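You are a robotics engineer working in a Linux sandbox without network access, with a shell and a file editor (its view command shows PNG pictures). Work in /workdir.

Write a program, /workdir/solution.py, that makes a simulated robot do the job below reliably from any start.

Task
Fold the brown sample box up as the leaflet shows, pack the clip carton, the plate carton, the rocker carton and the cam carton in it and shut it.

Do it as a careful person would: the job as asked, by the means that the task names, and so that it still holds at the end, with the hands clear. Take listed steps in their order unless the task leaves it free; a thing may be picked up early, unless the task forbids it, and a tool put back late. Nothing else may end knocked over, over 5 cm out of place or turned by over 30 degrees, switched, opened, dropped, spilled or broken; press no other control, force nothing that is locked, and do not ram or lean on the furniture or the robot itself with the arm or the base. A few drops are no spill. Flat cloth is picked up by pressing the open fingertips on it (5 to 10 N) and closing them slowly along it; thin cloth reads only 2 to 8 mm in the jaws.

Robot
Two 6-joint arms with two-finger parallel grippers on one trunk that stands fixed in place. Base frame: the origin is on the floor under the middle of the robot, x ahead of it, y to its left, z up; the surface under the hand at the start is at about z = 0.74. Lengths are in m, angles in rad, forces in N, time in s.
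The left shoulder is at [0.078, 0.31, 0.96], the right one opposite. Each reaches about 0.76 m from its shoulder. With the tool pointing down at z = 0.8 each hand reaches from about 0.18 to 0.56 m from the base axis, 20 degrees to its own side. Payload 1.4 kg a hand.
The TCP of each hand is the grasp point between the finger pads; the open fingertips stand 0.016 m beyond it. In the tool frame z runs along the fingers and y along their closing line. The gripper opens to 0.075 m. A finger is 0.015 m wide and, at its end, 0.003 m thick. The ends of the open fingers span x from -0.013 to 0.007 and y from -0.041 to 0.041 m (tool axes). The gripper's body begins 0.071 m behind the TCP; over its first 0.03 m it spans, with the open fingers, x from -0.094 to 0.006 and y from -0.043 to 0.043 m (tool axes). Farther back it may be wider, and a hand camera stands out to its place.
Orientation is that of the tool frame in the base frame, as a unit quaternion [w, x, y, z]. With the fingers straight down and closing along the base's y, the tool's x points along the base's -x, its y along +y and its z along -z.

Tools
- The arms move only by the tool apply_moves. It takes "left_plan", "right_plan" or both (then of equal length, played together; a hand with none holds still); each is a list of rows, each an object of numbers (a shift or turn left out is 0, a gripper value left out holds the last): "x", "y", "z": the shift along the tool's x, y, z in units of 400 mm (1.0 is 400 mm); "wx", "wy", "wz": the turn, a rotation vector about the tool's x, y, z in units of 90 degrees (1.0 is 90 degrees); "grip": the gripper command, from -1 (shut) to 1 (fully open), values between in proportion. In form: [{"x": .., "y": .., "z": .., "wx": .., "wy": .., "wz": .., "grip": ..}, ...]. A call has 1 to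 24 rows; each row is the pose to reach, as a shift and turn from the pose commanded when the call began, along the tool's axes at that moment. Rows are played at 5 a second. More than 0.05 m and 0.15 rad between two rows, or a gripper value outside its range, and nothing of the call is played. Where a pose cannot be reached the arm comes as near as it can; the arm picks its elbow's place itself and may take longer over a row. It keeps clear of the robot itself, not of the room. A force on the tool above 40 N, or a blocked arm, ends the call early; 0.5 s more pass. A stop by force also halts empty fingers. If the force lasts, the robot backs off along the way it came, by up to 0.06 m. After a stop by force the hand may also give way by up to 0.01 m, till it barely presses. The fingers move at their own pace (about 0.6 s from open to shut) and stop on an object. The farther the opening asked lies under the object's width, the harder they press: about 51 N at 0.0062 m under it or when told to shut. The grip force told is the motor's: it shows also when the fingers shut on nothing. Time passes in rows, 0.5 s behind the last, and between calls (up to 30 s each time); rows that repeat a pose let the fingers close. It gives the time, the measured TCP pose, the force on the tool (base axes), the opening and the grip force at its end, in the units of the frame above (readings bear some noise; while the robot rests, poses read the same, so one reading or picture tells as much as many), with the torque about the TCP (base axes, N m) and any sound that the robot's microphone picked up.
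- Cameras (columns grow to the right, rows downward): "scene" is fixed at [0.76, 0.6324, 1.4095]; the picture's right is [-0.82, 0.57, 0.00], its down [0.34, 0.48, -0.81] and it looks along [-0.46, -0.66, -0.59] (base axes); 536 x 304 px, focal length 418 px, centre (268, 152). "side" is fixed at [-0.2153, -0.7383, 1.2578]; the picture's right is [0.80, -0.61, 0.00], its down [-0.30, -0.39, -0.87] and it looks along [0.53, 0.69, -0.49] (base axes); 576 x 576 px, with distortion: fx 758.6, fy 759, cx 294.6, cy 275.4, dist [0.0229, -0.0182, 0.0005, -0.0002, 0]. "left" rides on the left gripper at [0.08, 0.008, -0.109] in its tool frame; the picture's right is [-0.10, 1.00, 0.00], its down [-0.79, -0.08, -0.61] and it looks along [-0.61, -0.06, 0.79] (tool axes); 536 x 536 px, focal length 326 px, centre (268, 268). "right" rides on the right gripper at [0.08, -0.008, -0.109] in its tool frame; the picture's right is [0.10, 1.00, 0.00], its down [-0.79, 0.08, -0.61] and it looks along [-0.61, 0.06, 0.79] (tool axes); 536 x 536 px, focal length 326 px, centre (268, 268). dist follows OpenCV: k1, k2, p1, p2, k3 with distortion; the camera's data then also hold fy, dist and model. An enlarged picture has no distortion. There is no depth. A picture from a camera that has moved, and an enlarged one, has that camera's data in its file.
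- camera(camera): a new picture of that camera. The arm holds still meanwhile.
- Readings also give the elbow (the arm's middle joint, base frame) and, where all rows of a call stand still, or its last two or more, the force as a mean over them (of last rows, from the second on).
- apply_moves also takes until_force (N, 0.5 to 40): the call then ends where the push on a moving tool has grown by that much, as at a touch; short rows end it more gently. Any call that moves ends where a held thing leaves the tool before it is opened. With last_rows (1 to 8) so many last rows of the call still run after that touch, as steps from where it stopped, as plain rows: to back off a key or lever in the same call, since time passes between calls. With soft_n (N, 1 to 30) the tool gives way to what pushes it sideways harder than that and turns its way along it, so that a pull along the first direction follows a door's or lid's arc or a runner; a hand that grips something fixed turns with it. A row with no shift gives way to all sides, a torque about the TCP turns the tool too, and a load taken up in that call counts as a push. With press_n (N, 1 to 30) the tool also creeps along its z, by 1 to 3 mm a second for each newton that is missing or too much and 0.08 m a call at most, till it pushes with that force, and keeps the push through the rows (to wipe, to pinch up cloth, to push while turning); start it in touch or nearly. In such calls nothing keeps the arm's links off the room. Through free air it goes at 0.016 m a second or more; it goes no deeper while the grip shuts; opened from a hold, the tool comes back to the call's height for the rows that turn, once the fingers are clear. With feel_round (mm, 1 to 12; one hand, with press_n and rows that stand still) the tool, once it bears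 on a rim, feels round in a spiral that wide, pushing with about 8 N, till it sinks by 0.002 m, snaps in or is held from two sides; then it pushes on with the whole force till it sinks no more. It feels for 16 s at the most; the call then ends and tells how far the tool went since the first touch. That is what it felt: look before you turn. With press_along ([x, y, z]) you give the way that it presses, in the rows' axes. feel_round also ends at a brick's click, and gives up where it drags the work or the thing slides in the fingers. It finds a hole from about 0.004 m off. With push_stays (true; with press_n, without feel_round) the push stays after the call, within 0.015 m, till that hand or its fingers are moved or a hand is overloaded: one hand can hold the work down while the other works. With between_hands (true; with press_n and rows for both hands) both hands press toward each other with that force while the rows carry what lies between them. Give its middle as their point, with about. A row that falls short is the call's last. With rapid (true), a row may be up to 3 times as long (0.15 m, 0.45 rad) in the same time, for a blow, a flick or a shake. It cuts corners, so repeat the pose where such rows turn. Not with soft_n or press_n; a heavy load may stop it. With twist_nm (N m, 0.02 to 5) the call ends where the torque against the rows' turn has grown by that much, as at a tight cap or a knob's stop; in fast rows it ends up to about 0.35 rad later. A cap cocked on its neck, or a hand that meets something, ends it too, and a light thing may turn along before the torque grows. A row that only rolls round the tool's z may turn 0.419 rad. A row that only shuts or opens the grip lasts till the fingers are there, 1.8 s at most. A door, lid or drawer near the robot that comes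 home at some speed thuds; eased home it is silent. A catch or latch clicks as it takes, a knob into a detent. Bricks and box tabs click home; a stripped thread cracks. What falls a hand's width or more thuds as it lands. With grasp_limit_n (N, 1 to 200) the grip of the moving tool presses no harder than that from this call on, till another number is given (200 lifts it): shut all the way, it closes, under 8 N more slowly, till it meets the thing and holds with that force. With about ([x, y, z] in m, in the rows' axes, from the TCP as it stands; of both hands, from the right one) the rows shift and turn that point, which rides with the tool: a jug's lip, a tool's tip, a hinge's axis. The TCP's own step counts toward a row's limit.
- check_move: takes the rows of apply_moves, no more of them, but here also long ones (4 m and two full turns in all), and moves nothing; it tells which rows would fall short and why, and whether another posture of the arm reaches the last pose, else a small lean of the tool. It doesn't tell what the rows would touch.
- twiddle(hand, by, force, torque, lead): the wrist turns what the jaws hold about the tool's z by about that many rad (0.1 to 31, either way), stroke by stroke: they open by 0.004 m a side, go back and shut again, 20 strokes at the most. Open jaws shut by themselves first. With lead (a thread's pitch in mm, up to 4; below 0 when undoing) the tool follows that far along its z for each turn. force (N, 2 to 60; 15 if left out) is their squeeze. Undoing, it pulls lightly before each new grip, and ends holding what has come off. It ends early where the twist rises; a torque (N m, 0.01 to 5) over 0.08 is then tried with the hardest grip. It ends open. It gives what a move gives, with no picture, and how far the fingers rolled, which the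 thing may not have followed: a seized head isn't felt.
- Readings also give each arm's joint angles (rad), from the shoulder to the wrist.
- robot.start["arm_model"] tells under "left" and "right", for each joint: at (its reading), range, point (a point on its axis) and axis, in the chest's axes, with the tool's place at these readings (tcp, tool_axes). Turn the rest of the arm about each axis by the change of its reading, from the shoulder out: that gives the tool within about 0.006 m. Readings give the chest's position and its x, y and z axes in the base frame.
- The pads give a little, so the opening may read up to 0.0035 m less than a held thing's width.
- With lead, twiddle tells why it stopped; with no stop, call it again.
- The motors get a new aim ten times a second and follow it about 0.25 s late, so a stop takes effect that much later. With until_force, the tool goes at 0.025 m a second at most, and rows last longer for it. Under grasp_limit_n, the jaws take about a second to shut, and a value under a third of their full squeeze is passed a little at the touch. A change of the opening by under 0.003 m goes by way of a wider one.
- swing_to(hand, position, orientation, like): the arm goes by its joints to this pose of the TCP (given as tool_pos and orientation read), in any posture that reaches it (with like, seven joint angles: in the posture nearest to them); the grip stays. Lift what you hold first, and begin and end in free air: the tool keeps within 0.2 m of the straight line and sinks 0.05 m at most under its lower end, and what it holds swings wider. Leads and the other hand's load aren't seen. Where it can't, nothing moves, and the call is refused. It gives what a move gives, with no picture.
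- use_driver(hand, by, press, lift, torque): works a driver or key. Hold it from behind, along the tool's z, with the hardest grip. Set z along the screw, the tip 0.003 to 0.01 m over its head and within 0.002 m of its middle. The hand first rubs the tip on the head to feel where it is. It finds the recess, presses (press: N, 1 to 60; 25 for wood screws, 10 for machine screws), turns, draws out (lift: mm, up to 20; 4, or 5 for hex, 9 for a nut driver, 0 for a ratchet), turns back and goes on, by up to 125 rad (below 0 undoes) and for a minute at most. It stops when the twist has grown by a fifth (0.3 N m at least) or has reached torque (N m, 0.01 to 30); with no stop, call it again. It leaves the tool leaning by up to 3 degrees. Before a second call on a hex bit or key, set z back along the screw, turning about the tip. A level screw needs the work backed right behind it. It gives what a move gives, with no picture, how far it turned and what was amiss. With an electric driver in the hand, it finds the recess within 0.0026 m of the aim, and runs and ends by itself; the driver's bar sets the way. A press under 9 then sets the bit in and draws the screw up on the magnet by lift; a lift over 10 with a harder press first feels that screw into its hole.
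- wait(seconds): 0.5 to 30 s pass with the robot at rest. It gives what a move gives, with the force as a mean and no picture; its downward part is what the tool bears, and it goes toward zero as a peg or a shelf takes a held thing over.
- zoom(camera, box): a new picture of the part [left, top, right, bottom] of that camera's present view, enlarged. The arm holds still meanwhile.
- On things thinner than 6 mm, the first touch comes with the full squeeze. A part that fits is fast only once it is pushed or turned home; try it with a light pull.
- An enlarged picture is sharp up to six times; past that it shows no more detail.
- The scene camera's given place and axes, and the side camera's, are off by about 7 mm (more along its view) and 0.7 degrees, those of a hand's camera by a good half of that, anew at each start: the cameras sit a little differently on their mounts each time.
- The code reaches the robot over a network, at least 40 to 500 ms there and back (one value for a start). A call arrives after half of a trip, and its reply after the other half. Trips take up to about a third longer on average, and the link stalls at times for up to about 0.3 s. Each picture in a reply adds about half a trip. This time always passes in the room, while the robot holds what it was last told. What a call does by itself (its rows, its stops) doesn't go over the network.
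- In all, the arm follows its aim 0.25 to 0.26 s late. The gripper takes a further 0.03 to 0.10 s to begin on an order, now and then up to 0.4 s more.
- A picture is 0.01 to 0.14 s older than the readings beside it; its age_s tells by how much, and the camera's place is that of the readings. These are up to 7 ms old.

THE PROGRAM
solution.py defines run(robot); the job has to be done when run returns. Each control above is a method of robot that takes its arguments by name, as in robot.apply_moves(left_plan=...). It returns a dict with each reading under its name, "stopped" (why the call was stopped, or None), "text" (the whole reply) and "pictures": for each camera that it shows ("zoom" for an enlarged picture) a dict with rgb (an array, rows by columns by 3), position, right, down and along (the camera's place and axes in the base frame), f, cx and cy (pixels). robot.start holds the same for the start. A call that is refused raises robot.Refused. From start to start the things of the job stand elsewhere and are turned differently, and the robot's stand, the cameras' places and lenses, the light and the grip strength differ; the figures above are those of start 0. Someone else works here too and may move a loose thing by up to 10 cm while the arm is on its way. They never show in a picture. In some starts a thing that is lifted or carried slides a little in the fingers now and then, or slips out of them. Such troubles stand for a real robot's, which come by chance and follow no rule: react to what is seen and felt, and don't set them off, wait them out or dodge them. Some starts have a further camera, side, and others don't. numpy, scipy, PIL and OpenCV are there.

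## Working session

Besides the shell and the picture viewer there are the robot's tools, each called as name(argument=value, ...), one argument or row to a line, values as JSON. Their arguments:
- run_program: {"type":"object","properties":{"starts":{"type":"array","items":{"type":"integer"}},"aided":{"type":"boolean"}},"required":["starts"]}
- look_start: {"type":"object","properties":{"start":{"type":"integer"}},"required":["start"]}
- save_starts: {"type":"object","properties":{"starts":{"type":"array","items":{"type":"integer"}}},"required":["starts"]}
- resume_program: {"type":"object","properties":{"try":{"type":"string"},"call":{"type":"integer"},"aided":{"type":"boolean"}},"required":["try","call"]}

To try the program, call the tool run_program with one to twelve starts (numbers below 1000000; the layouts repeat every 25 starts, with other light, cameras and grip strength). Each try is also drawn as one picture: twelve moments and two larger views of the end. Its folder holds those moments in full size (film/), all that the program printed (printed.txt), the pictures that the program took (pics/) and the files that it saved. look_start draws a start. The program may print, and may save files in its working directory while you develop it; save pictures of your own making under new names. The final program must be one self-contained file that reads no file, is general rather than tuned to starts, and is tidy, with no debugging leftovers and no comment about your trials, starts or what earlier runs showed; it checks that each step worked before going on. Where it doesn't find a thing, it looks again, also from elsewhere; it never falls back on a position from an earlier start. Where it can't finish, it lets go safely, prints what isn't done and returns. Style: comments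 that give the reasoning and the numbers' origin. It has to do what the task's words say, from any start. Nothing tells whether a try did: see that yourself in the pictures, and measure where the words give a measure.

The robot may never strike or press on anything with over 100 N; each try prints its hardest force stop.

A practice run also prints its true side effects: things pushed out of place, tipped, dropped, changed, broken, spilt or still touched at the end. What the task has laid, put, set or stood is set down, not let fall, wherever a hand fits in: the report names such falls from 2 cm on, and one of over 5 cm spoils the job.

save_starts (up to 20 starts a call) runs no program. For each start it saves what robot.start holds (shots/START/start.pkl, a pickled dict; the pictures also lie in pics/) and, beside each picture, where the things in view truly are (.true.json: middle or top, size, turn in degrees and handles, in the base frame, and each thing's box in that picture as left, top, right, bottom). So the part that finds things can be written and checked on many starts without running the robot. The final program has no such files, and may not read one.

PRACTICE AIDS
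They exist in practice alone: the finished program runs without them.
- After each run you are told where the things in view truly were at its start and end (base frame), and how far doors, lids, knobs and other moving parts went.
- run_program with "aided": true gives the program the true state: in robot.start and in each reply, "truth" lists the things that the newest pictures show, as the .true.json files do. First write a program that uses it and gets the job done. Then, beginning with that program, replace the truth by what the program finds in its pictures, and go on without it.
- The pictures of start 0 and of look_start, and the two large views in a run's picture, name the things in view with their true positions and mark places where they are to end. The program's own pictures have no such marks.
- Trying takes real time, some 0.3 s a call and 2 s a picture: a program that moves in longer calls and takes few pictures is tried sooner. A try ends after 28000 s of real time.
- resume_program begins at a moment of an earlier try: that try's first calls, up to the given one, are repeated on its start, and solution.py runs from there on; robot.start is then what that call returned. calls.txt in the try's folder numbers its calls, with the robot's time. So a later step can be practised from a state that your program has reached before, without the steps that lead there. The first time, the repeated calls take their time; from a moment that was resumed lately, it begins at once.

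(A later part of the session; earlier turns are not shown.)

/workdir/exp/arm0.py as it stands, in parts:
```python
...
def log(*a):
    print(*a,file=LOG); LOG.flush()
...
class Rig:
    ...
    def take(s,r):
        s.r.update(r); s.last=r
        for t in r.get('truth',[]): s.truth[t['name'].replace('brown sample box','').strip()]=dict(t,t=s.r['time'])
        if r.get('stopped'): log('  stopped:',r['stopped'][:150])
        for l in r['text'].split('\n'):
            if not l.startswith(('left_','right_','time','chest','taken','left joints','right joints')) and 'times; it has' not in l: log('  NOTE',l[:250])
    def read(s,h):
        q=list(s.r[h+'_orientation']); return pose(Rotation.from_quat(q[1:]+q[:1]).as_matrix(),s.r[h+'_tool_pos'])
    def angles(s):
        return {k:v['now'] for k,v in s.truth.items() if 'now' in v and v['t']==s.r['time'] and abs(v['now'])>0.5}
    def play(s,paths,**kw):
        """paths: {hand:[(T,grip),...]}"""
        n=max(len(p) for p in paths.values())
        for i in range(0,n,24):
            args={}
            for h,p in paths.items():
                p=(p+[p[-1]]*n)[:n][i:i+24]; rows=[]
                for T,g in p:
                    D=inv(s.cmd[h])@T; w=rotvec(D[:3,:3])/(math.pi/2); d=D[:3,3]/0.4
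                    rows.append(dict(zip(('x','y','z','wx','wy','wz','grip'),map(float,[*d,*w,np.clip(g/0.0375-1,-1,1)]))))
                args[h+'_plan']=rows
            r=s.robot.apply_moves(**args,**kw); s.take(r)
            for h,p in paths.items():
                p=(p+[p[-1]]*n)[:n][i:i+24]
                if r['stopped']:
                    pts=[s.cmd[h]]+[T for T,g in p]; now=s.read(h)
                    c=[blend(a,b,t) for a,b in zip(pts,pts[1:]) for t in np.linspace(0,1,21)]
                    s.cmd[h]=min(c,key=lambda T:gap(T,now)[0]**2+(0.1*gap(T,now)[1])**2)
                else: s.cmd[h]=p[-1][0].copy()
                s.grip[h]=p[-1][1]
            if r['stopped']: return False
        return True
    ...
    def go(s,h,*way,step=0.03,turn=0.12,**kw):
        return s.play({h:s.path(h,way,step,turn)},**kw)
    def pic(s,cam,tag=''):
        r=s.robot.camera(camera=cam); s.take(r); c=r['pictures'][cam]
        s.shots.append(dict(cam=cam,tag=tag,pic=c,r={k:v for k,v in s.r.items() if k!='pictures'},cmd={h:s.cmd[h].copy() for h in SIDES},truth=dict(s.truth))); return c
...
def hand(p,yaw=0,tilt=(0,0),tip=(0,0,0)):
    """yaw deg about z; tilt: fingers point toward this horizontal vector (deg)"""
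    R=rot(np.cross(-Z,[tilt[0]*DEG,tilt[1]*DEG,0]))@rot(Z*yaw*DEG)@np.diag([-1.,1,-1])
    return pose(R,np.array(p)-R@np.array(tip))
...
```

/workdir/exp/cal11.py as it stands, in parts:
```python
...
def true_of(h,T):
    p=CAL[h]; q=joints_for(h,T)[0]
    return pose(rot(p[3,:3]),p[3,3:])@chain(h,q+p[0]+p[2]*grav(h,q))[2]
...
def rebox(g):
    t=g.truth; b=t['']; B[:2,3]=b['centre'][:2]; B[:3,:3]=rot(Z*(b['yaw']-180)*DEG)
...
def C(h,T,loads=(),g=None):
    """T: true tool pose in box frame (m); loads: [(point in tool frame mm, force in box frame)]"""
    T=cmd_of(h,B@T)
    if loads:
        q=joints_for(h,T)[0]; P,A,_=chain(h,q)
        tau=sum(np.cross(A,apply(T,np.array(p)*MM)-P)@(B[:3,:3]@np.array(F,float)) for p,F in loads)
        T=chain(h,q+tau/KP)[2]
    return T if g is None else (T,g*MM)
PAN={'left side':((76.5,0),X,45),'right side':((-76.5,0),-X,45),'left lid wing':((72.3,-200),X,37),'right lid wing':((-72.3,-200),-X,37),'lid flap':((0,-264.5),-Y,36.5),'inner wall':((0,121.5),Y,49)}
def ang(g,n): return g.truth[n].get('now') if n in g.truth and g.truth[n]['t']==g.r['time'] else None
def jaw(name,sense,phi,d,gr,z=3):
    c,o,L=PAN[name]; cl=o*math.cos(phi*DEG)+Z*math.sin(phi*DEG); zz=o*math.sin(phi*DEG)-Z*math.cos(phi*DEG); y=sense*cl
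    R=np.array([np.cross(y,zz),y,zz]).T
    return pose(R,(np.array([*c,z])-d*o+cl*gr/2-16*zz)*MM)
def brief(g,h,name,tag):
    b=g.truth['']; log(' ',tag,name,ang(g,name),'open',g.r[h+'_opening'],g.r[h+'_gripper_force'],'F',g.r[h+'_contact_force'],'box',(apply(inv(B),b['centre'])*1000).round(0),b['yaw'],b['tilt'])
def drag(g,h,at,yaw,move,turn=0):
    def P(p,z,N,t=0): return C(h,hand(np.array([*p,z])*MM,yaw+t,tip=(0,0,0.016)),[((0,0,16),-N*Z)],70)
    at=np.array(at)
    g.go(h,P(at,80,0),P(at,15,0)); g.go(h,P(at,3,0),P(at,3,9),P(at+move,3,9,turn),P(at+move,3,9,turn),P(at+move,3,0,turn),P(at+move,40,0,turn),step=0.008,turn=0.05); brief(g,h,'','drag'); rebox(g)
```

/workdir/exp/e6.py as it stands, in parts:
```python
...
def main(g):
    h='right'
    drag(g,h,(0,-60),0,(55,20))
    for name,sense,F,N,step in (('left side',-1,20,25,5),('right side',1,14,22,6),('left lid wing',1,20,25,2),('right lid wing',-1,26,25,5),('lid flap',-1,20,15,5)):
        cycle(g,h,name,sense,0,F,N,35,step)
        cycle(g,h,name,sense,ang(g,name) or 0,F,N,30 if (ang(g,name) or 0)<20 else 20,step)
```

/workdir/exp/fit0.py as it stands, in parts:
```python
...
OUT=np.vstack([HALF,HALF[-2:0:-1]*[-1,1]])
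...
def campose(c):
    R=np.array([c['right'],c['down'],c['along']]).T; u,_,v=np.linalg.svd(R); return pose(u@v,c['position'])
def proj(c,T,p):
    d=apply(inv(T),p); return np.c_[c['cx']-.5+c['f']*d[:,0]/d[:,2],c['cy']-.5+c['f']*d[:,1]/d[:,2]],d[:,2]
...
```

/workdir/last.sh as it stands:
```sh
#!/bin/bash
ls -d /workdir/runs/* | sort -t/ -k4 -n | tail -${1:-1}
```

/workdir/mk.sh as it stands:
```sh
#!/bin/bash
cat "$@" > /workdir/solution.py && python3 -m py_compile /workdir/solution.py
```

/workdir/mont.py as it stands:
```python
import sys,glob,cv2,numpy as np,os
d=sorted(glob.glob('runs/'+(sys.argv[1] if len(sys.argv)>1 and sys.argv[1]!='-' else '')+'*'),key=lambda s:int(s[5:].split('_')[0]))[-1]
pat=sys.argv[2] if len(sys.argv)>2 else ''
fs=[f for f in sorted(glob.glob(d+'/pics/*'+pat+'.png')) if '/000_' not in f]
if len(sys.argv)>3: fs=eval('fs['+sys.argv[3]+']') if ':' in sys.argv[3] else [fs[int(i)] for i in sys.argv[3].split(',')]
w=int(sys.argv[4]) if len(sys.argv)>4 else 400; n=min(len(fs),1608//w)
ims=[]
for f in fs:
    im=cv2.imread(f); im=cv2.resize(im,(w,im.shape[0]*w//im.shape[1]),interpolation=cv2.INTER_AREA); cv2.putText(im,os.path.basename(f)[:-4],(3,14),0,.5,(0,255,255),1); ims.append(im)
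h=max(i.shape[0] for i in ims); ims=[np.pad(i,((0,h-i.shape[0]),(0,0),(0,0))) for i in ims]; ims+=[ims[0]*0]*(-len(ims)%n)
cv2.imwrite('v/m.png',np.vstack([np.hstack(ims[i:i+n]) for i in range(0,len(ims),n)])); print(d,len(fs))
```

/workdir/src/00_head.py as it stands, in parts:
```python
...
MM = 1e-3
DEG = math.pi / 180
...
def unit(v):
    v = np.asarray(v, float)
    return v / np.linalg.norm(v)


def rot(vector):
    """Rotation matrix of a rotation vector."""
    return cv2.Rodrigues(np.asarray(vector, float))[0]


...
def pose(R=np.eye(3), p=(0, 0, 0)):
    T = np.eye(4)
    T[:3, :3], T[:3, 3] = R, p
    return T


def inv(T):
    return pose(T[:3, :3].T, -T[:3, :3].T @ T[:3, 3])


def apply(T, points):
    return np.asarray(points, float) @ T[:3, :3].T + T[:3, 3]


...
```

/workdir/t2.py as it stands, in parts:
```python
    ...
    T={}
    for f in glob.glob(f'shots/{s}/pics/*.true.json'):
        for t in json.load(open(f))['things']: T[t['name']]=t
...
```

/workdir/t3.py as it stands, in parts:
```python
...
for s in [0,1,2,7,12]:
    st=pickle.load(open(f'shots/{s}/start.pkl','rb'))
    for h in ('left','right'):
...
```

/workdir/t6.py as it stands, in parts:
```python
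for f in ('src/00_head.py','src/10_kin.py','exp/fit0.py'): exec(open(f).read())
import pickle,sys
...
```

View /workdir/v/m.png

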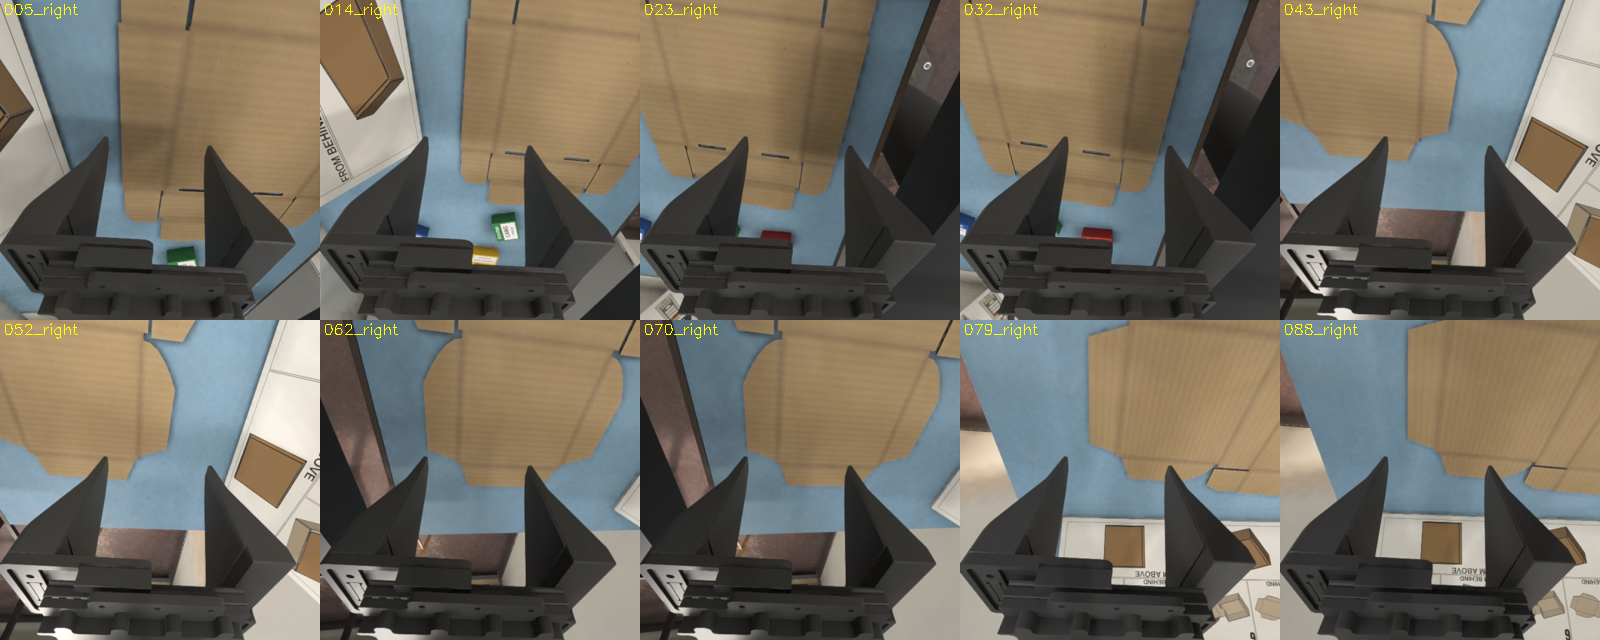

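```bash
cd /workdir && python3 - <<'E'
s=open('exp/arm0.py').read()
s=s.replace("'left joints','right joints'))","'left joints','right joints','stops so','stopped'))")
s=s.replace("                if r['stopped']:\n","                if r['stopped'] and 'measured one' in r['stopped']: s.cmd[h]=s.read(h)\n                elif r['stopped']:\n")
open('exp/arm0.py','w').write(s)
s=open('exp/cal11.py').read()
s=s[:s.index('def drag')]+'''def drag(g,h,at,yaw,move,turn=0,N=6):
    def P(p,z,N,t=0,f=0): return C(h,hand(np.array([*p,z])*MM,yaw+t,tip=(0,0,0.016)),[((0,0,16),-N*Z+f*N*unit([*move,0]))],70)
    at=np.array(at)
    g.go(h,P(at,80,0),P(at,15,0)); g.go(h,P(at,3,0),P(at,3,N),P(at+move,3,N,turn,.45),P(at+move,3,N,turn,.45),P(at+move,3,0,turn),P(at+move,40,0,turn),step=0.008,turn=0.05); brief(g,h,'','drag'); rebox(g)
'''
open('exp/cal11.py','w').write(s)
s=open('exp/e6.py').read()
s=s.replace("No=6","No=4").replace("(('left side',-1,20,25,5),('right side',1,14,22,6),('left lid wing',1,20,25,2),('right lid wing',-1,26,25,5),('lid flap',-1,20,15,5))","(('left side',-1,20,18,5),('right side',1,14,18,6),('left lid wing',1,20,18,2),('right lid wing',-1,26,20,5),('lid flap',-1,16,12,5))")
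open('exp/e6.py','w').write(s)
E
./mk.sh src/00_head.py src/10_kin.py exp/arm0.py exp/cal11.py exp/e6.py
```

```text
(no output)
```

run_program(
  starts=[11],
  aided=true,
)

```text
start 11: the program crashed; ended at 100 s after 50 calls; force stops 1, the hardest at 40 N; side effects: none; picture: runs/017_start11/film.png
truly, at the start (base frame, m): brown sample box middle [0.326, -0.135, 0.741], turned 179.0 degrees; clip carton middle [0.424, 0.205, 0.75], turned -6.0 degrees; brown sample box inside top [0.326, -0.136, 0.743], turned 179.0 degrees; plate carton middle [0.568, 0.138, 0.75], turned 155.0 degrees; rocker carton middle [0.296, 0.133, 0.75], turned -175.0 degrees; cam carton middle [0.393, 0.101, 0.75], turned -72.0 degrees; brown sample box right front ear middle [0.228, -0.032, 0.741], turned to -0.0 degrees (shut 90.0, open 0.0); rocker middle [0.405, 0.303, 0.747], turned -84.0 degrees; brown sample box front wall middle [0.327, -0.035, 0.741], turned to -0.0 degrees (shut 90.0, open 0.0); brown sample box wall top middle [0.328, -0.01, 0.741], turned to -0.0 degrees (shut 90.0, open 0.0); dimmer knob middle [0.33, 0.35, 0.747], turned -90.0 degrees; brown sample box right side middle [0.227, -0.134, 0.741], turned to 0.0 degrees (shut 90.0, open 0.0); brown sample box inner wall middle [0.328, 0.016, 0.741], turned to 0.0 degrees (shut 90.0, open 0.0); rocker middle [0.405, 0.359, 0.747], turned -94.0 degrees; lamp lens middle [0.33, 0.41, 0.746], turned -90.0 degrees; rocker middle [0.405, 0.415, 0.747], turned -87.0 degrees
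truly, at the end (base frame, m): brown sample box middle [0.342, -0.124, 0.742], turned 179.0 degrees; clip carton middle [0.424, 0.205, 0.75], turned -6.0 degrees; brown sample box inside top [0.342, -0.126, 0.743], turned 179.0 degrees; plate carton middle [0.568, 0.138, 0.75], turned 155.0 degrees; rocker carton middle [0.296, 0.133, 0.75], turned -175.0 degrees; cam carton middle [0.393, 0.101, 0.75], turned -72.0 degrees; brown sample box right lid wing middle [0.249, -0.318, 0.742], turned to 0.8 degrees (shut 90.0, open 0.0); brown sample box lid middle [0.338, -0.317, 0.741], turned to 0.1 degrees (shut 90.0, open 0.0); brown sample box right back ear middle [0.243, -0.221, 0.75], turned to 0.2 degrees (shut 90.0, open 0.0); brown sample box lid flap middle [0.336, -0.407, 0.742], turned to 0.6 degrees (shut 90.0, open 0.0); brown sample box back wall middle [0.34, -0.223, 0.742], turned to -0.1 degrees (shut 90.0, open 0.0); brown sample box left lid wing middle [0.426, -0.322, 0.748], turned to 23.0 degrees (shut 90.0, open 0.0); brown sample box left back ear middle [0.437, -0.224, 0.751], turned to 0.2 degrees (shut 90.0, open 0.0); brown sample box right side middle [0.244, -0.122, 0.75], turned to 21.8 degrees (shut 90.0, open 0.0); rocker middle [0.405, 0.303, 0.747], turned -84.0 degrees; dimmer knob middle [0.33, 0.35, 0.747], turned -90.0 degrees
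truly, parts that move: brown sample box right front ear turns from 90 (shut) to 0 (open) degrees: -0 at the start, -0 to 0.1 on the way, 0.1 at the end; brown sample box front wall turns from 90 (shut) to 0 (open) degrees: -0 at the start, -0 to 0.2 on the way, 0.1 at the end; brown sample box wall top turns from 90 (shut) to 0 (open) degrees: -0 at the start, -0 to -0 on the way, -0 at the end; brown sample box right side turns from 90 (shut) to 0 (open) degrees: 0 at the start, 0 to 50 on the way, 21.8 at the end; brown sample box inner wall turns from 90 (shut) to 0 (open) degrees: 0 at the start, 0 to 0 on the way, -0 at the end; brown sample box back wall turns from 90 (shut) to 0 (open) degrees: -0 at the start, -0.1 to 0.1 on the way, -0.1 at the end; brown sample box left back ear turns from 90 (shut) to 0 (open) degrees: 0 at the start, 0 to 0.2 on the way, 0.2 at the end; brown sample box right back ear turns from 90 (shut) to 0 (open) degrees: 0 at the start, 0 to 0.3 on the way, 0.2 at the end
Traceback (most recent call last):
  File "solution.py", line 194, in run
    try: main(g)
         ~~~~^^^
  File "solution.py", line 263, in main
    cycle(g,h,name,sense,0,F,N,35,step)
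    ~~~~~^^^^^^^^^^^^^^^^^^^^^^^^^^^^^^
  File "solution.py", line 256, in cycle
    g.play({h:rows}); brief(g,h,name,f'F{F} N{N} step{step} phi{phi:.0f} expect {phi+b/DEG:.0f} {gr:.0f}')
    ~~~~~~^^^^^^^^^^
  File "solution.py", line 153, in play
    r=s.robot.apply_moves(**args,**kw); s.take(r)
Refused: row 1 steps farther than a row can; nothing moved
```

```bash
cd /workdir && cat $(./last.sh)/log.txt | cut -c1-220; python3 mont.py - right 0:10 320
```

```text
  drag  None open 0.0705 0.1 F [0.8, 0.0, -1.3] box [40. 14.  1.] 179.0 0
  pinched left side 0.2 open 0.0684 16.0 F [2.4, 1.8, 20.4] box [3. 0. 1.] 179.0 0
  F20 N18 step5 phi33 expect 51 65 left side 21.3 open 0.0393 0.1 F [1.0, 0.9, 15.3] box [1. 1. 1.] 179.0 0
  released left side 21.3 open 0.0747 0.0 F [-5.7, -2.8, -0.1] box [1. 1. 2.] 179.0 0
  pinched left side 22.1 open 0.0654 13.7 F [-2.8, -0.9, 20.8] box [2. 0. 1.] 179.0 0
  F20 N18 step5 phi18 expect 52 65 left side 53.3 open 0.0546 6.8 F [0.4, 0.0, 15.9] box [2. 0. 1.] 179.0 0
  released left side 23.6 open 0.075 0.0 F [-4.6, -2.5, -0.9] box [-17.  -4.   1.] -180.0 0
  pinched right side 0.4 open 0.0693 10.9 F [0.6, -0.8, 19.5] box [-1.  0.  1.] -180.0 0
  F14 N18 step6 phi34 expect 52 64 right side 20.5 open 0.0579 0.0 F [-4.2, -2.5, 15.2] box [-1.  0.  1.] -180.0 0
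  released right side 20.5 open 0.075 0.0 F [0.9, 1.7, -0.4] box [-2.  1.  1.] -180.0 0
  pinched right side 20.4 open 0.0702 10.2 F [0.1, -0.1, 20.8] box [-2.  0.  1.] -180.0 0
  F14 N18 step6 phi16 expect 47 66 right side 50.0 open 0.0627 6.7 F [-3.1, -1.4, 17.1] box [-2.  0.  1.] -180.0 0
  released right side 22.1 open 0.075 0.0 F [3.3, 2.3, 0.7] box [ 9. -1.  2.] 180.0 0
  pinched left lid wing 0.5 open 0.0642 12.9 F [0.4, -0.5, 19.5] box [2. 0. 2.] 180.0 0
  F20 N18 step2 phi34 expect 64 60 left lid wing 13.8 open 0.0027 0.1 F [2.6, -0.4, 8.8] box [ 3. -1.  2.] -180.0 0
  released left lid wing 13.8 open 0.0747 0.0 F [-0.7, -0.2, -1.0] box [2. 0. 2.] 180.0 0
  pinched left lid wing 13.7 open 0.0642 11.9 F [-3.4, 0.4, 22.0] box [ 2. -1.  2.] 180.0 0
  F20 N18 step2 phi30 expect 75 57 left lid wing 40.6 open 0.0336 10.3 F [4.3, 2.0, 10.1] box [-6.  2.  2.] 177.0 0
  released left lid wing 23.0 open 0.075 0.1 F [-3.3, -0.5, 0.0] box [-18.   0.   2.] 179.0 0
  stopped: stopped in row 2 (right hand): the force on the tool passed its limit at 40 N (the readings are from after the stop); the commanded pose is now the me
  pinched right lid wing 0.8 open 0.0699 0.1 F [0.1, -0.1, 0.4] box [1. 1. 2.] 179.0 0
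runs/017_start11 7
```

```bash
cd /workdir && cat $(./last.sh)/calls.txt | cut -c1-100 | head -24; cat > exp/e7.py <<'E'
def cycle(g,h,name,sense,th0,th1,F=16,N=12,phi1=35,step=5,No=3,dmax=30,hold=0):
    c,o,L=PAN[name]; s=L*math.sin(th0*DEG); d=min(dmax,75-5-L*math.cos(th0*DEG))
    def P(phi,d,gr,N=0,No=0,z=3,c=None): return C(h,jaw(name,sense,phi,d,gr,z),[((0,-sense*gr/2,16),-N*Z),((0,sense*gr/2,16),-No*Z)],gr if c is None else c)
    p0=-2.3 if th0<10 else 0
    if th0>=10: No=0
    g.go(h,P(p0,d,75,z=s+25))
    g.go(h,P(p0,d,75),P(p0,d,75,N/2,No/2),P(p0,d,75,N,No),step=0.008)
    g0=d+L*math.cos(th0*DEG)
    g.play({h:[P(p0,d,x,N,No) for x in np.arange(70,g0,-5)]+[P(p0,d-1,g0,N,No,c=g0-10)]*3},grasp_limit_n=F); brief(g,h,name,'pinched')
    rows=[]
    for phi in np.arange(p0+step,phi1+.1,step):
        b=math.asin(np.clip((s+d*math.sin(phi*DEG))/L,-1,1)); gr=L*math.cos(b)+d*math.cos(phi*DEG)
        rows.append(P(phi,d-1,gr,N,c=gr-10))
        if phi+b/DEG>=th1 or (b>60*DEG and phi>=25): break
    g.play({h:rows}); brief(g,h,name,f'F{F} N{N} step{step} phi{phi:.0f} expect {phi+b/DEG:.0f} {gr:.0f}')
    if th1>phi+b/DEG+10:
        a=(th1-phi)*DEG; g1=d*math.cos(phi*DEG)+(L*math.cos(a) if a<math.pi/2 else d*math.sin(phi*DEG)/math.tan(a))+1.5
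        g.play({h:[P(phi,d-1,x,N,c=x-2) for x in np.linspace(gr,g1,10)]},grasp_limit_n=30); brief(g,h,name,f'closed {th1} {g1:.0f}'); gr=g1; g.pic(h)
        if hold: g.take(g.robot.wait(seconds=hold)); brief(g,h,name,'held')
    g.go(h,P(phi,d,75,N/2),step=0.006); brief(g,h,name,'opened')
    g.go(h,P(phi,d,75,z=15),P(10,d,75,z=70)); brief(g,h,name,'released'); rebox(g)
def main(g):
    h='right'
    drag(g,h,(0,-60),0,(55,20))
    for name,sense,ths in (('left side',-1,(42,90,120,145)),('right side',1,(42,140,140))):
        g.go(h,C(h,jaw(name,sense,0,25,75,70))); g.pic(h)
        for i,th in enumerate(ths): cycle(g,h,name,sense,ang(g,name),th,hold=10*(i==2 and sense==1))
    g.take(g.robot.wait(seconds=20)); log(g.angles())
E
./mk.sh src/00_head.py src/10_kin.py exp/arm0.py exp/cal11.py exp/e7.py
```

```text
1 2.6 s apply_moves
2 8.1 s apply_moves
3 11.6 s apply_moves
4 11.8 s camera
5 14.7 s apply_moves
6 16.5 s apply_moves
7 19.6 s apply_moves
8 22.1 s apply_moves
9 23.8 s apply_moves
10 24.9 s apply_moves
11 25.0 s camera
12 28.4 s apply_moves
13 31.0 s apply_moves
14 32.7 s apply_moves
15 35.0 s apply_moves
16 36.3 s apply_moves
17 38.5 s apply_moves
18 38.7 s camera
19 41.3 s apply_moves
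20 42.7 s apply_moves
21 44.6 s apply_moves
22 46.7 s apply_moves
23 48.4 s apply_moves
24 49.4 s apply_moves
```

run_program(
  starts=[11],
  aided=true,
)

```text
start 11: the program ran to its end; ended at 140 s after 60 calls; force stops 0; side effects: none; picture: runs/018_start11/film.png
truly, at the start (base frame, m): brown sample box middle [0.326, -0.135, 0.741], turned 179.0 degrees; clip carton middle [0.424, 0.205, 0.75], turned -6.0 degrees; brown sample box inside top [0.326, -0.136, 0.743], turned 179.0 degrees; plate carton middle [0.568, 0.138, 0.75], turned 155.0 degrees; rocker carton middle [0.296, 0.133, 0.75], turned -175.0 degrees; cam carton middle [0.393, 0.101, 0.75], turned -72.0 degrees; brown sample box right front ear middle [0.228, -0.032, 0.741], turned to -0.0 degrees (shut 90.0, open 0.0); rocker middle [0.405, 0.303, 0.747], turned -84.0 degrees; brown sample box front wall middle [0.327, -0.035, 0.741], turned to -0.0 degrees (shut 90.0, open 0.0); brown sample box wall top middle [0.328, -0.01, 0.741], turned to -0.0 degrees (shut 90.0, open 0.0); dimmer knob middle [0.33, 0.35, 0.747], turned -90.0 degrees; brown sample box right side middle [0.227, -0.134, 0.741], turned to 0.0 degrees (shut 90.0, open 0.0); brown sample box inner wall middle [0.328, 0.016, 0.741], turned to 0.0 degrees (shut 90.0, open 0.0); rocker middle [0.405, 0.359, 0.747], turned -94.0 degrees; lamp lens middle [0.33, 0.41, 0.746], turned -90.0 degrees; rocker middle [0.405, 0.415, 0.747], turned -87.0 degrees
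truly, at the end (base frame, m): brown sample box middle [0.32, -0.125, 0.742], turned -177.0 degrees; clip carton middle [0.424, 0.205, 0.75], turned -6.0 degrees; brown sample box inside top [0.32, -0.127, 0.743], turned -177.0 degrees; plate carton middle [0.568, 0.138, 0.75], turned 155.0 degrees; rocker carton middle [0.296, 0.133, 0.75], turned -175.0 degrees; cam carton middle [0.393, 0.101, 0.75], turned -72.0 degrees; brown sample box right side middle [0.221, -0.131, 0.742], turned to 0.3 degrees (shut 90.0, open 0.0); brown sample box right front ear middle [0.215, -0.029, 0.742], turned to 0.3 degrees (shut 90.0, open 0.0); brown sample box right back ear middle [0.227, -0.229, 0.742], turned to 0.3 degrees (shut 90.0, open 0.0); brown sample box front wall middle [0.314, -0.026, 0.742], turned to 0.4 degrees (shut 90.0, open 0.0); brown sample box back wall middle [0.326, -0.224, 0.742], turned to -0.0 degrees (shut 90.0, open 0.0); brown sample box wall top middle [0.312, 0.0, 0.742], turned to -0.0 degrees (shut 90.0, open 0.0); rocker middle [0.405, 0.303, 0.747], turned -84.0 degrees; brown sample box left side middle [0.415, -0.119, 0.754], turned to 33.0 degrees (shut 90.0, open 0.0); brown sample box inner wall middle [0.311, 0.026, 0.742], turned to -0.0 degrees (shut 90.0, open 0.0); dimmer knob middle [0.33, 0.35, 0.747], turned -90.0 degrees
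truly, parts that move: brown sample box right front ear turns from 90 (shut) to 0 (open) degrees: -0 at the start, -0 to 0.4 on the way, 0.3 at the end; brown sample box front wall turns from 90 (shut) to 0 (open) degrees: -0 at the start, -0 to 0.5 on the way, 0.4 at the end; brown sample box wall top turns from 90 (shut) to 0 (open) degrees: -0 at the start, -0 to -0 on the way, -0 at the end; brown sample box right side turns from 90 (shut) to 0 (open) degrees: 0 at the start, 0 to 0.3 on the way, 0.3 at the end; brown sample box inner wall turns from 90 (shut) to 0 (open) degrees: 0 at the start, 0 to 0 on the way, -0 at the end; brown sample box back wall turns from 90 (shut) to 0 (open) degrees: -0 at the start, -0 to 0.2 on the way, -0 at the end; brown sample box left back ear turns from 90 (shut) to 0 (open) degrees: 0 at the start, 0 to 0.2 on the way, 0.2 at the end; brown sample box right back ear turns from 90 (shut) to 0 (open) degrees: 0 at the start, 0 to 0.3 on the way, 0.3 at the end
```

```bash
cd /workdir && cat $(./last.sh)/log.txt | cut -c1-220; python3 mont.py - right 0:10 320
```

```text
  drag  None open 0.0705 0.1 F [0.8, 0.1, -1.4] box [42. 16.  1.] 179.0 0
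  pinched left side 0.2 open 0.0693 9.9 F [-2.8, -1.2, 14.1] box [2. 0. 1.] 179.0 0
  F16 N12 step5 phi28 expect 43 66 left side 6.7 open 0.0558 0.0 F [0.8, 1.5, 12.8] box [2. 0. 1.] 179.0 0
  opened left side 6.7 open 0.0747 0.0 F [0.2, 0.5, 4.7] box [1. 0. 1.] 179.0 0
  released left side 6.7 open 0.075 0.1 F [-4.1, -2.2, 0.2] box [1. 0. 1.] 179.0 0
  pinched left side 6.5 open 0.0687 10.3 F [0.6, -0.1, 14.1] box [1. 0. 1.] 179.0 0
  F16 N12 step5 phi33 expect 58 62 left side 46.3 open 0.0528 2.1 F [0.3, -1.2, 10.0] box [-5. -1.  1.] 179.0 0
  closed 90 47 left side 23.3 open 0.0444 0.1 F [1.5, 0.0, 9.5] box [-5. -0.  1.] 179.0 0
  opened left side 23.3 open 0.0744 0.1 F [0.7, 1.1, 3.5] box [-6. -0.  1.] 180.0 0
  released left side 23.3 open 0.0747 0.1 F [-2.0, -0.4, 1.2] box [-7. -1.  2.] 180.0 0
  pinched left side 24.0 open 0.0615 5.5 F [-0.1, 0.2, 11.2] box [-1.  0.  1.] 180.0 0
  F16 N12 step5 phi35 expect 85 53 left side 67.7 open 0.0438 0.0 F [2.7, 0.5, 8.2] box [-6.  0.  1.] -180.0 0
  closed 120 29 left side 30.6 open 0.0264 0.1 F [4.8, 0.2, 9.0] box [-10.   0.   1.] -179.0 0
  opened left side 30.6 open 0.0744 0.0 F [0.2, 0.0, 4.2] box [-14.   0.   1.] -179.0 0
  released left side 30.6 open 0.0747 0.0 F [-4.4, -2.8, -0.1] box [-15.  -1.   1.] -179.0 0
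  pinched left side 31.2 open 0.0594 5.8 F [0.5, 0.2, 11.5] box [-1.  0.  1.] -179.0 0
  F16 N12 step5 phi35 expect 98 45 left side 61.7 open 0.0384 9.9 F [2.7, -1.8, 9.1] box [-16.  -1.   1.] -177.0 0
  closed 145 20 left side 63.0 open 0.0243 25.5 F [2.8, -0.9, 13.9] box [-18.  -1.   1.] -177.0 0
  opened left side 33.0 open 0.0747 0.0 F [-0.1, -0.5, 4.9] box [-26.  -2.   1.] -177.0 0
  released left side 33.0 open 0.075 0.0 F [-3.7, -2.1, 0.0] box [-27.  -3.   2.] -177.0 0
  NOTE right hand out of reach, approached as far as the arm can: row 2 (row 2: the arm would meet the robot's body; short by 0.024 m and 0.017 rad)
  NOTE right hand out of reach, approached as far as the arm can: row 1 (row 1: the arm would meet the robot's body; short by 0.007 m and 0.0 rad)
  pinched right side 0.3 open 0.06 0.0 F [0.7, 0.8, 0.8] box [0. 0. 2.] -177.0 0
  F16 N12 step5 phi28 expect 43 66 right side 0.3 open 0.0555 0.1 F [-0.7, -0.4, 0.8] box [0. 0. 2.] -177.0 0
  opened right side 0.3 open 0.075 0.1 F [3.7, 2.7, -0.6] box [0. 0. 2.] -177.0 0
  released right side 0.3 open 0.075 0.1 F [2.6, -0.4, 0.9] box [0. 0. 2.] -177.0 0
  pinched right side 0.3 open 0.0606 0.2 F [-0.3, -2.3, 1.4] box [0. 0. 2.] -177.0 0
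  F16 N12 step5 phi33 expect 50 64 right side 0.3 open 0.0546 0.0 F [-3.0, -1.8, 0.1] box [0. 0. 2.] -177.0 0
  closed 140 18 right side 0.3 open 0.0165 0.2 F [-0.8, 0.6, 0.3] box [0. 0. 2.] -177.0 0
  opened right side 0.3 open 0.075 0.0 F [2.2, 0.2, -1.1] box [0. 0. 2.] -177.0 0
  released right side 0.3 open 0.075 0.0 F [1.6, 2.3, 0.6] box [0. 0. 2.] -177.0 0
  pinched right side 0.3 open 0.06 0.1 F [0.0, 0.2, 0.6] box [0. 0. 2.] -177.0 0
  F16 N12 step5 phi33 expect 50 64 right side 0.3 open 0.054 0.0 F [-3.0, -1.8, -0.6] box [0. 0. 2.] -177.0 0
  closed 140 18 right side 0.3 open 0.0162 0.0 F [-3.7, -1.7, 0.4] box [0. 0. 2.] -177.0 0
  held right side 0.3 open 0.0162 0.0 F [-1.5, 0.1, 0.0] box [0. 0. 2.] -177.0 0
  opened right side 0.3 open 0.075 0.0 F [0.9, -1.5, -0.2] box [0. 0. 2.] -177.0 0
  released right side 0.3 open 0.075 0.1 F [1.1, 1.4, 0.2] box [0. 0. 2.] -177.0 0
{'left side': 33.0}
runs/018_start11 7
```

```bash
cd /workdir && cat > exp/e7.py <<'E'
def brief(g,h,name,tag,sense=1):
    b=g.truth['']; c,o,L=PAN.get(name,((0,0),X,0)); T=inv(B)@true_of(h,g.read(h)); op=g.r[h+'_opening']; bx=apply(inv(B),b['centre'])*1000
    tip=apply(T,[0,-sense*op/2,0.016])*1000
    log(' ',tag,name,ang(g,name),'open',op,g.r[h+'_gripper_force'],'F',g.r[h+'_contact_force'],'box',bx.round(0),b['yaw'],b['tilt'],'d %.1f z %.1f phi %.1f'%((np.array([*c,0])+bx-tip)@o,tip[2],math.asin(T[:3,2]@o)/DEG))
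def cycle(g,h,name,sense,th0,th1,F=9,N=22,phi1=30,step=5,No=3,dmax=30,hold=0):
    c,o,L=PAN[name]; s=L*math.sin(th0*DEG); d=min(dmax,75-5-L*math.cos(th0*DEG))
    def P(phi,d,gr,N=0,No=0,z=3,c=None,f=0): return C(h,jaw(name,sense,phi,d,gr,z),[((0,-sense*gr/2,16),-N*Z-f*o),((0,sense*gr/2,16),-No*Z)],gr if c is None else c)
    p0=-2.3 if th0<10 else 0
    if th0>=10: No=0
    else: F=18
    g.go(h,P(p0,d,75,z=s+25))
    g.go(h,P(p0,d,75),P(p0,d,75,N/4,No/2),P(p0,d,75,N,No),step=0.005)
    g0=d+L*math.cos(th0*DEG)
    g.play({h:[P(p0,d,x,N,No) for x in np.arange(70,g0,-5)]+[P(p0,d-1,g0,N,No,c=g0-10,f=3)]*3},grasp_limit_n=F); brief(g,h,name,'pinched',sense)
    rows=[]
    for phi in np.arange(p0+step,phi1+.1,step):
        b=math.asin(np.clip((s+d*math.sin(phi*DEG))/L,-1,1)); gr=L*math.cos(b)+d*math.cos(phi*DEG)
        rows.append(P(phi,d-1,gr,N,c=gr-20,f=4))
        if phi+b/DEG>=th1 or (b>60*DEG and phi>=25): break
    g.play({h:rows}); brief(g,h,name,f'F{F} N{N} step{step} phi{phi:.0f} expect {phi+b/DEG:.0f} {gr:.0f}',sense)
    if th1>phi+b/DEG+10:
        a=(th1-phi)*DEG; g1=d*math.cos(phi*DEG)+(L*math.cos(a) if a<math.pi/2 else d*math.sin(phi*DEG)/math.tan(a))+1.5
        g.play({h:[P(phi,d-1,x,N,c=x-3,f=5) for x in np.linspace(g.r[h+'_opening']*1000-2,g1,10)]},grasp_limit_n=20); brief(g,h,name,f'closed {th1} {g1:.0f}',sense); gr=g1; g.pic(h)
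        if hold: g.take(g.robot.wait(seconds=hold)); brief(g,h,name,'held',sense)
    g.go(h,P(phi,d,75,N/2),step=0.006); 
    g.go(h,P(phi,d,75,z=15),P(10,d,75,z=70)); brief(g,h,name,'released',sense); rebox(g)
def main(g):
    h='right'
    drag(g,h,(0,-60),0,(65,20))
    for name,sense,ths in (('left side',-1,(42,90,120,145)),('right side',1,(42,140,140))):
        g.go(h,C(h,jaw(name,sense,0,25,75,70))); g.pic(h)
        for i,th in enumerate(ths): cycle(g,h,name,sense,ang(g,name),th,hold=10*(i==2 and sense==1))
    g.take(g.robot.wait(seconds=20)); log(g.angles())
E
./mk.sh src/00_head.py src/10_kin.py exp/arm0.py exp/cal11.py exp/e7.py
```

```text
(no output)
```

run_program(
  starts=[11],
  aided=true,
)

```text
start 11: the program ran to its end; ended at 168 s after 62 calls; force stops 0; side effects: none; picture: runs/019_start11/film.png
truly, at the start (base frame, m): brown sample box middle [0.326, -0.135, 0.741], turned 179.0 degrees; clip carton middle [0.424, 0.205, 0.75], turned -6.0 degrees; brown sample box inside top [0.326, -0.136, 0.743], turned 179.0 degrees; plate carton middle [0.568, 0.138, 0.75], turned 155.0 degrees; rocker carton middle [0.296, 0.133, 0.75], turned -175.0 degrees; cam carton middle [0.393, 0.101, 0.75], turned -72.0 degrees; brown sample box right front ear middle [0.228, -0.032, 0.741], turned to -0.0 degrees (shut 90.0, open 0.0); rocker middle [0.405, 0.303, 0.747], turned -84.0 degrees; brown sample box front wall middle [0.327, -0.035, 0.741], turned to -0.0 degrees (shut 90.0, open 0.0); brown sample box wall top middle [0.328, -0.01, 0.741], turned to -0.0 degrees (shut 90.0, open 0.0); dimmer knob middle [0.33, 0.35, 0.747], turned -90.0 degrees; brown sample box right side middle [0.227, -0.134, 0.741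], turned to 0.0 degrees (shut 90.0, open 0.0); brown sample box inner wall middle [0.328, 0.016, 0.741], turned to 0.0 degrees (shut 90.0, open 0.0); rocker middle [0.405, 0.359, 0.747], turned -94.0 degrees; lamp lens middle [0.33, 0.41, 0.746], turned -90.0 degrees; rocker middle [0.405, 0.415, 0.747], turned -87.0 degrees
truly, at the end (base frame, m): brown sample box middle [0.38, -0.123, 0.741], turned 179.0 degrees; clip carton middle [0.424, 0.205, 0.75], turned -6.0 degrees; brown sample box inside top [0.38, -0.124, 0.743], turned 179.0 degrees; plate carton middle [0.568, 0.138, 0.75], turned 155.0 degrees; rocker carton middle [0.296, 0.133, 0.75], turned -175.0 degrees; cam carton middle [0.393, 0.101, 0.75], turned -72.0 degrees; brown sample box right side middle [0.3, -0.12, 0.764], turned to 81.1 degrees (shut 90.0, open 0.0); brown sample box right back ear middle [0.297, -0.219, 0.764], turned to -0.7 degrees (shut 90.0, open 0.0); brown sample box right front ear middle [0.303, -0.019, 0.764], turned to -0.7 degrees (shut 90.0, open 0.0); brown sample box front wall middle [0.383, -0.023, 0.742], turned to 0.2 degrees (shut 90.0, open 0.0); brown sample box back wall middle [0.378, -0.222, 0.742], turned to 0.1 degrees (shut 90.0, open 0.0); brown sample box wall top middle [0.384, 0.003, 0.742], turned to -0.1 degrees (shut 90.0, open 0.0); brown sample box left side middle [0.463, -0.125, 0.763], turned to 74.7 degrees (shut 90.0, open 0.0); brown sample box inner wall middle [0.384, 0.028, 0.742], turned to -0.1 degrees (shut 90.0, open 0.0); brown sample box left back ear middle [0.46, -0.223, 0.763], turned to -0.8 degrees (shut 90.0, open 0.0); brown sample box left front ear middle [0.466, -0.023, 0.763], turned to -0.8 degrees (shut 90.0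, open 0.0)
truly, parts that move: brown sample box right front ear turns from 90 (shut) to 0 (open) degrees: -0 at the start, -5 to 0.4 on the way, -0.7 at the end; brown sample box front wall turns from 90 (shut) to 0 (open) degrees: -0 at the start, -0 to 0.9 on the way, 0.2 at the end; brown sample box wall top turns from 90 (shut) to 0 (open) degrees: -0 at the start, -0.1 to -0 on the way, -0.1 at the end; brown sample box right side turns from 90 (shut) to 0 (open) degrees: 0 at the start, 0 to 136.8 on the way, 81.1 at the end; brown sample box inner wall turns from 90 (shut) to 0 (open) degrees: 0 at the start, -0.1 to 0 on the way, -0.1 at the end; brown sample box back wall turns from 90 (shut) to 0 (open) degrees: -0 at the start, -0 to 0.2 on the way, 0.1 at the end; brown sample box left back ear turns from 90 (shut) to 0 (open) degrees: 0 at the start, -4 to 0.1 on the way, -0.8 at the end; brown sample box right back ear turns from 90 (shut) to 0 (open) degrees: 0 at the start, -5 to 0.3 on the way, -0.7 at the end
```

```bash
cd /workdir && cat $(./last.sh)/log.txt | cut -c1-220; python3 mont.py - right 0:10 320
```

```text
  drag  None open 0.0705 0.1 F [0.9, 0.7, -0.7] box [49. 17.  1.] 179.0 0 d -14.7 z 37.7 phi -0.2
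  pinched left side 0.2 open 0.0693 14.7 F [1.4, 1.0, 24.6] box [2. 1. 1.] 179.0 0 d 26.8 z -0.2 phi -2.6
  F18 N22 step5 phi28 expect 43 66 left side 45.3 open 0.0615 8.9 F [5.4, 3.1, 20.6] box [2. 1. 1.] 179.0 0 d 31.5 z 0.2 phi 25.5
  released left side 18.5 open 0.0747 0.0 F [-4.6, -2.2, -0.2] box [-3. -1.  1.] 179.0 0 d 22.0 z 71.6 phi 10.3
  pinched left side 19.2 open 0.0675 10.3 F [2.9, 1.2, 21.2] box [-0.  0.  1.] 179.0 0 d 27.1 z 0.4 phi -0.4
  F9 N22 step5 phi30 expect 68 59 left side 66.3 open 0.0567 7.0 F [3.7, 0.3, 22.1] box [-0.  0.  1.] 179.0 0 d 33.2 z 0.1 phi 27.7
  closed 90 48 left side 55.2 open 0.0462 7.8 F [5.0, 0.9, 19.3] box [-11.  -0.   1.] 180.0 0 d 16.5 z -0.4 phi 29.0
  released left side 30.5 open 0.0735 0.1 F [-5.6, -2.3, -0.1] box [-12.  -1.   1.] 180.0 0 d 15.2 z 71.7 phi 10.4
  pinched left side 31.1 open 0.0651 8.9 F [3.3, 1.0, 20.9] box [-1.  0.  1.] 180.0 0 d 28.1 z 0.9 phi -0.3
  F9 N22 step5 phi30 expect 87 50 left side 81.4 open 0.0495 6.6 F [4.4, 1.2, 22.2] box [-1.  0.  1.] 180.0 0 d 33.6 z 0.5 phi 27.9
  closed 120 27 left side 116.4 open 0.0234 0.0 F [4.7, 0.3, 21.5] box [-1.  0.  1.] 180.0 0 d 32.5 z -0.3 phi 28.1
  released left side 60.4 open 0.075 0.0 F [-4.4, -2.4, -0.3] box [-1.  0.  1.] 180.0 0 d 28.7 z 71.9 phi 10.5
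  pinched left side 65.4 open 0.0465 0.3 F [2.5, 1.5, 20.2] box [0. 0. 1.] 180.0 0 d 30.3 z 0.7 phi -0.9
  F9 N22 step5 phi25 expect 115 27 left side 127.0 open 0.0231 3.4 F [-0.2, 1.2, 24.8] box [0. 0. 1.] 180.0 0 d 36.1 z -0.1 phi 22.3
  closed 145 21 left side 136.4 open 0.0192 5.8 F [4.2, 0.7, 21.8] box [0. 0. 1.] 180.0 0 d 35.4 z 0.3 phi 22.7
  released left side 75.6 open 0.075 0.2 F [-5.0, -3.0, 0.2] box [-1.  0.  1.] -180.0 0 d 28.6 z 71.5 phi 10.7
  pinched right side 0.2 open 0.0702 14.8 F [-2.0, 0.6, 23.0] box [-2.  0.  1.] -180.0 0 d 25.7 z 2.2 phi -1.9
  F18 N22 step5 phi28 expect 43 66 right side 47.1 open 0.063 9.6 F [-7.1, -1.9, 22.5] box [-2.  0.  1.] -180.0 0 d 28.5 z 1.8 phi 26.6
  released right side 18.9 open 0.075 0.0 F [2.1, 2.3, -0.2] box [1. 0. 1.] 180.0 0 d 25.8 z 68.2 phi 10.1
  pinched right side 18.8 open 0.0708 9.6 F [-4.1, -1.2, 20.6] box [0. 0. 1.] 180.0 0 d 27.8 z 2.3 phi -0.4
  F9 N22 step5 phi30 expect 69 59 right side 69.5 open 0.0579 6.8 F [-5.4, -0.6, 19.8] box [0. 0. 1.] 180.0 0 d 31.5 z 1.5 phi 28.4
  closed 140 20 right side 52.0 open 0.0402 16.2 F [-4.3, 3.5, 22.4] box [21. -2.  1.] 178.0 0 d 3.9 z 0.9 phi 32.1
  released right side 32.8 open 0.0747 0.0 F [2.9, 2.7, -0.6] box [21. -2.  1.] 178.0 0 d 7.1 z 68.5 phi 10.4
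  pinched right side 32.7 open 0.0672 9.7 F [-2.8, -0.7, 20.4] box [-1. -0.  1.] 179.0 0 d 29.6 z 1.9 phi -0.1
  F9 N22 step5 phi30 expect 91 48 right side 88.8 open 0.048 0.0 F [-5.5, -0.3, 22.5] box [-1. -0.  1.] 179.0 0 d 33.6 z 0.9 phi 28.7
  closed 140 22 right side 135.8 open 0.0198 6.9 F [-6.7, -1.0, 21.3] box [-0.  1.  1.] 179.0 0 d 32.5 z 0.5 phi 28.6
  held right side 136.8 open 0.0195 4.0 F [-6.0, -0.2, 20.6] box [ 0. -0.  1.] 179.0 0 d 33.1 z 0.7 phi 28.6
  released right side 81.1 open 0.0747 0.0 F [1.5, 1.8, 0.5] box [ 0. -0.  1.] 179.0 0 d 31.4 z 68.4 phi 10.3
{'right front ear': -0.7, 'right side': 81.1, 'left back ear': -0.8, 'right back ear': -0.7, 'left side': 74.7, 'left front ear': -0.8}
runs/019_start11 7
```

```bash
cd /workdir && ls v; cat > t8.py <<'E'
for f in ('src/00_head.py','src/10_kin.py','exp/fit0.py'): exec(open(f).read())
import pickle,json,glob
def truth(s):
    T={}
    for f in glob.glob(f'shots/{s}/pics/*.true.json'):
        j=json.load(open(f))
        for t in (j if isinstance(j,list) else j.get('things',j)): T.setdefault(t['name'],[]).append(t)
    return T
if __name__=='__main__':
  ims=[]
  for s in range(25):
    S=pickle.load(open(f'shots/{s}/start.pkl','rb')); T=truth(s)
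    k=0.004; xs=np.arange(0.95,-0.1,-k); ys=np.arange(0.6,-0.7,-k); G=np.stack(np.meshgrid(xs,ys,indexing='ij'),-1).reshape(-1,2); P=np.c_[G,np.full(len(G),0.741)]
    best=np.zeros((len(G),3),np.uint8); sc=np.full(len(G),-1.)
    for n,c in S['pictures'].items():
        uv,z=proj(c,campose(c),P); H,W=c['rgb'].shape[:2]; ok=(z>0)&(uv.min(1)>0)&(uv[:,0]<W-1)&(uv[:,1]<H-1); uv=np.where(ok[:,None],uv,0).round().astype(int)
        col=c['rgb'][uv[:,1],uv[:,0]]; f=col.astype(float); q=np.where(ok,(f[:,2]-f[:,0]>15)*300+(n=='scene')*60+np.minimum(f.max(1),130),-1); m=q>sc; best[m]=col[m]; sc[m]=q[m]
    im=best.reshape(len(xs),len(ys),3)[...,::-1].copy()
    px=lambda p:np.c_[(0.6-p[:,1])/k,(0.95-p[:,0])/k].astype(np.int32)
    b=T['brown sample box'][0]; B=pose(rot(Z*(b['yaw']-180)*DEG),b['centre']); cv2.polylines(im,[px(apply(B,np.c_[OUT,OUT[:,0]*0]))],True,(0,255,255),1)
    for n,l in T.items():
        if 'leaflet' in n:
            for t in l:
                sz=t['size']; L=pose(rot(Z*t['yaw']*DEG),t['centre']); cv2.polylines(im,[px(apply(L,np.array([[1,1,0],[1,-1,0],[-1,-1,0],[-1,1,0]])*sz/2))],True,(0,0,255),1)
    for y in (0.3,-0.3): cv2.circle(im,tuple(px(np.array([[0.06,y]]))[0].tolist()),int(0.5/k),(0,255,0),1)
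    cv2.polylines(im,[px(np.array([[-.1,.38],[.13,.38],[.13,-.38],[-.1,-.38]]))],True,(255,0,255),1)
    cv2.putText(im,str(s),(3,16),0,.6,(0,255,255),2); ims.append(im)
  cv2.imwrite('v/top.png',np.vstack([np.hstack(ims[i:i+5]) for i in range(0,25,5)]))
E
python3 t8.py
```

```text
blank.png
cal.png
grip.png
leaflet.png
lefts.png
m.png
rights.png
scenesA.png
scenesB.png
```

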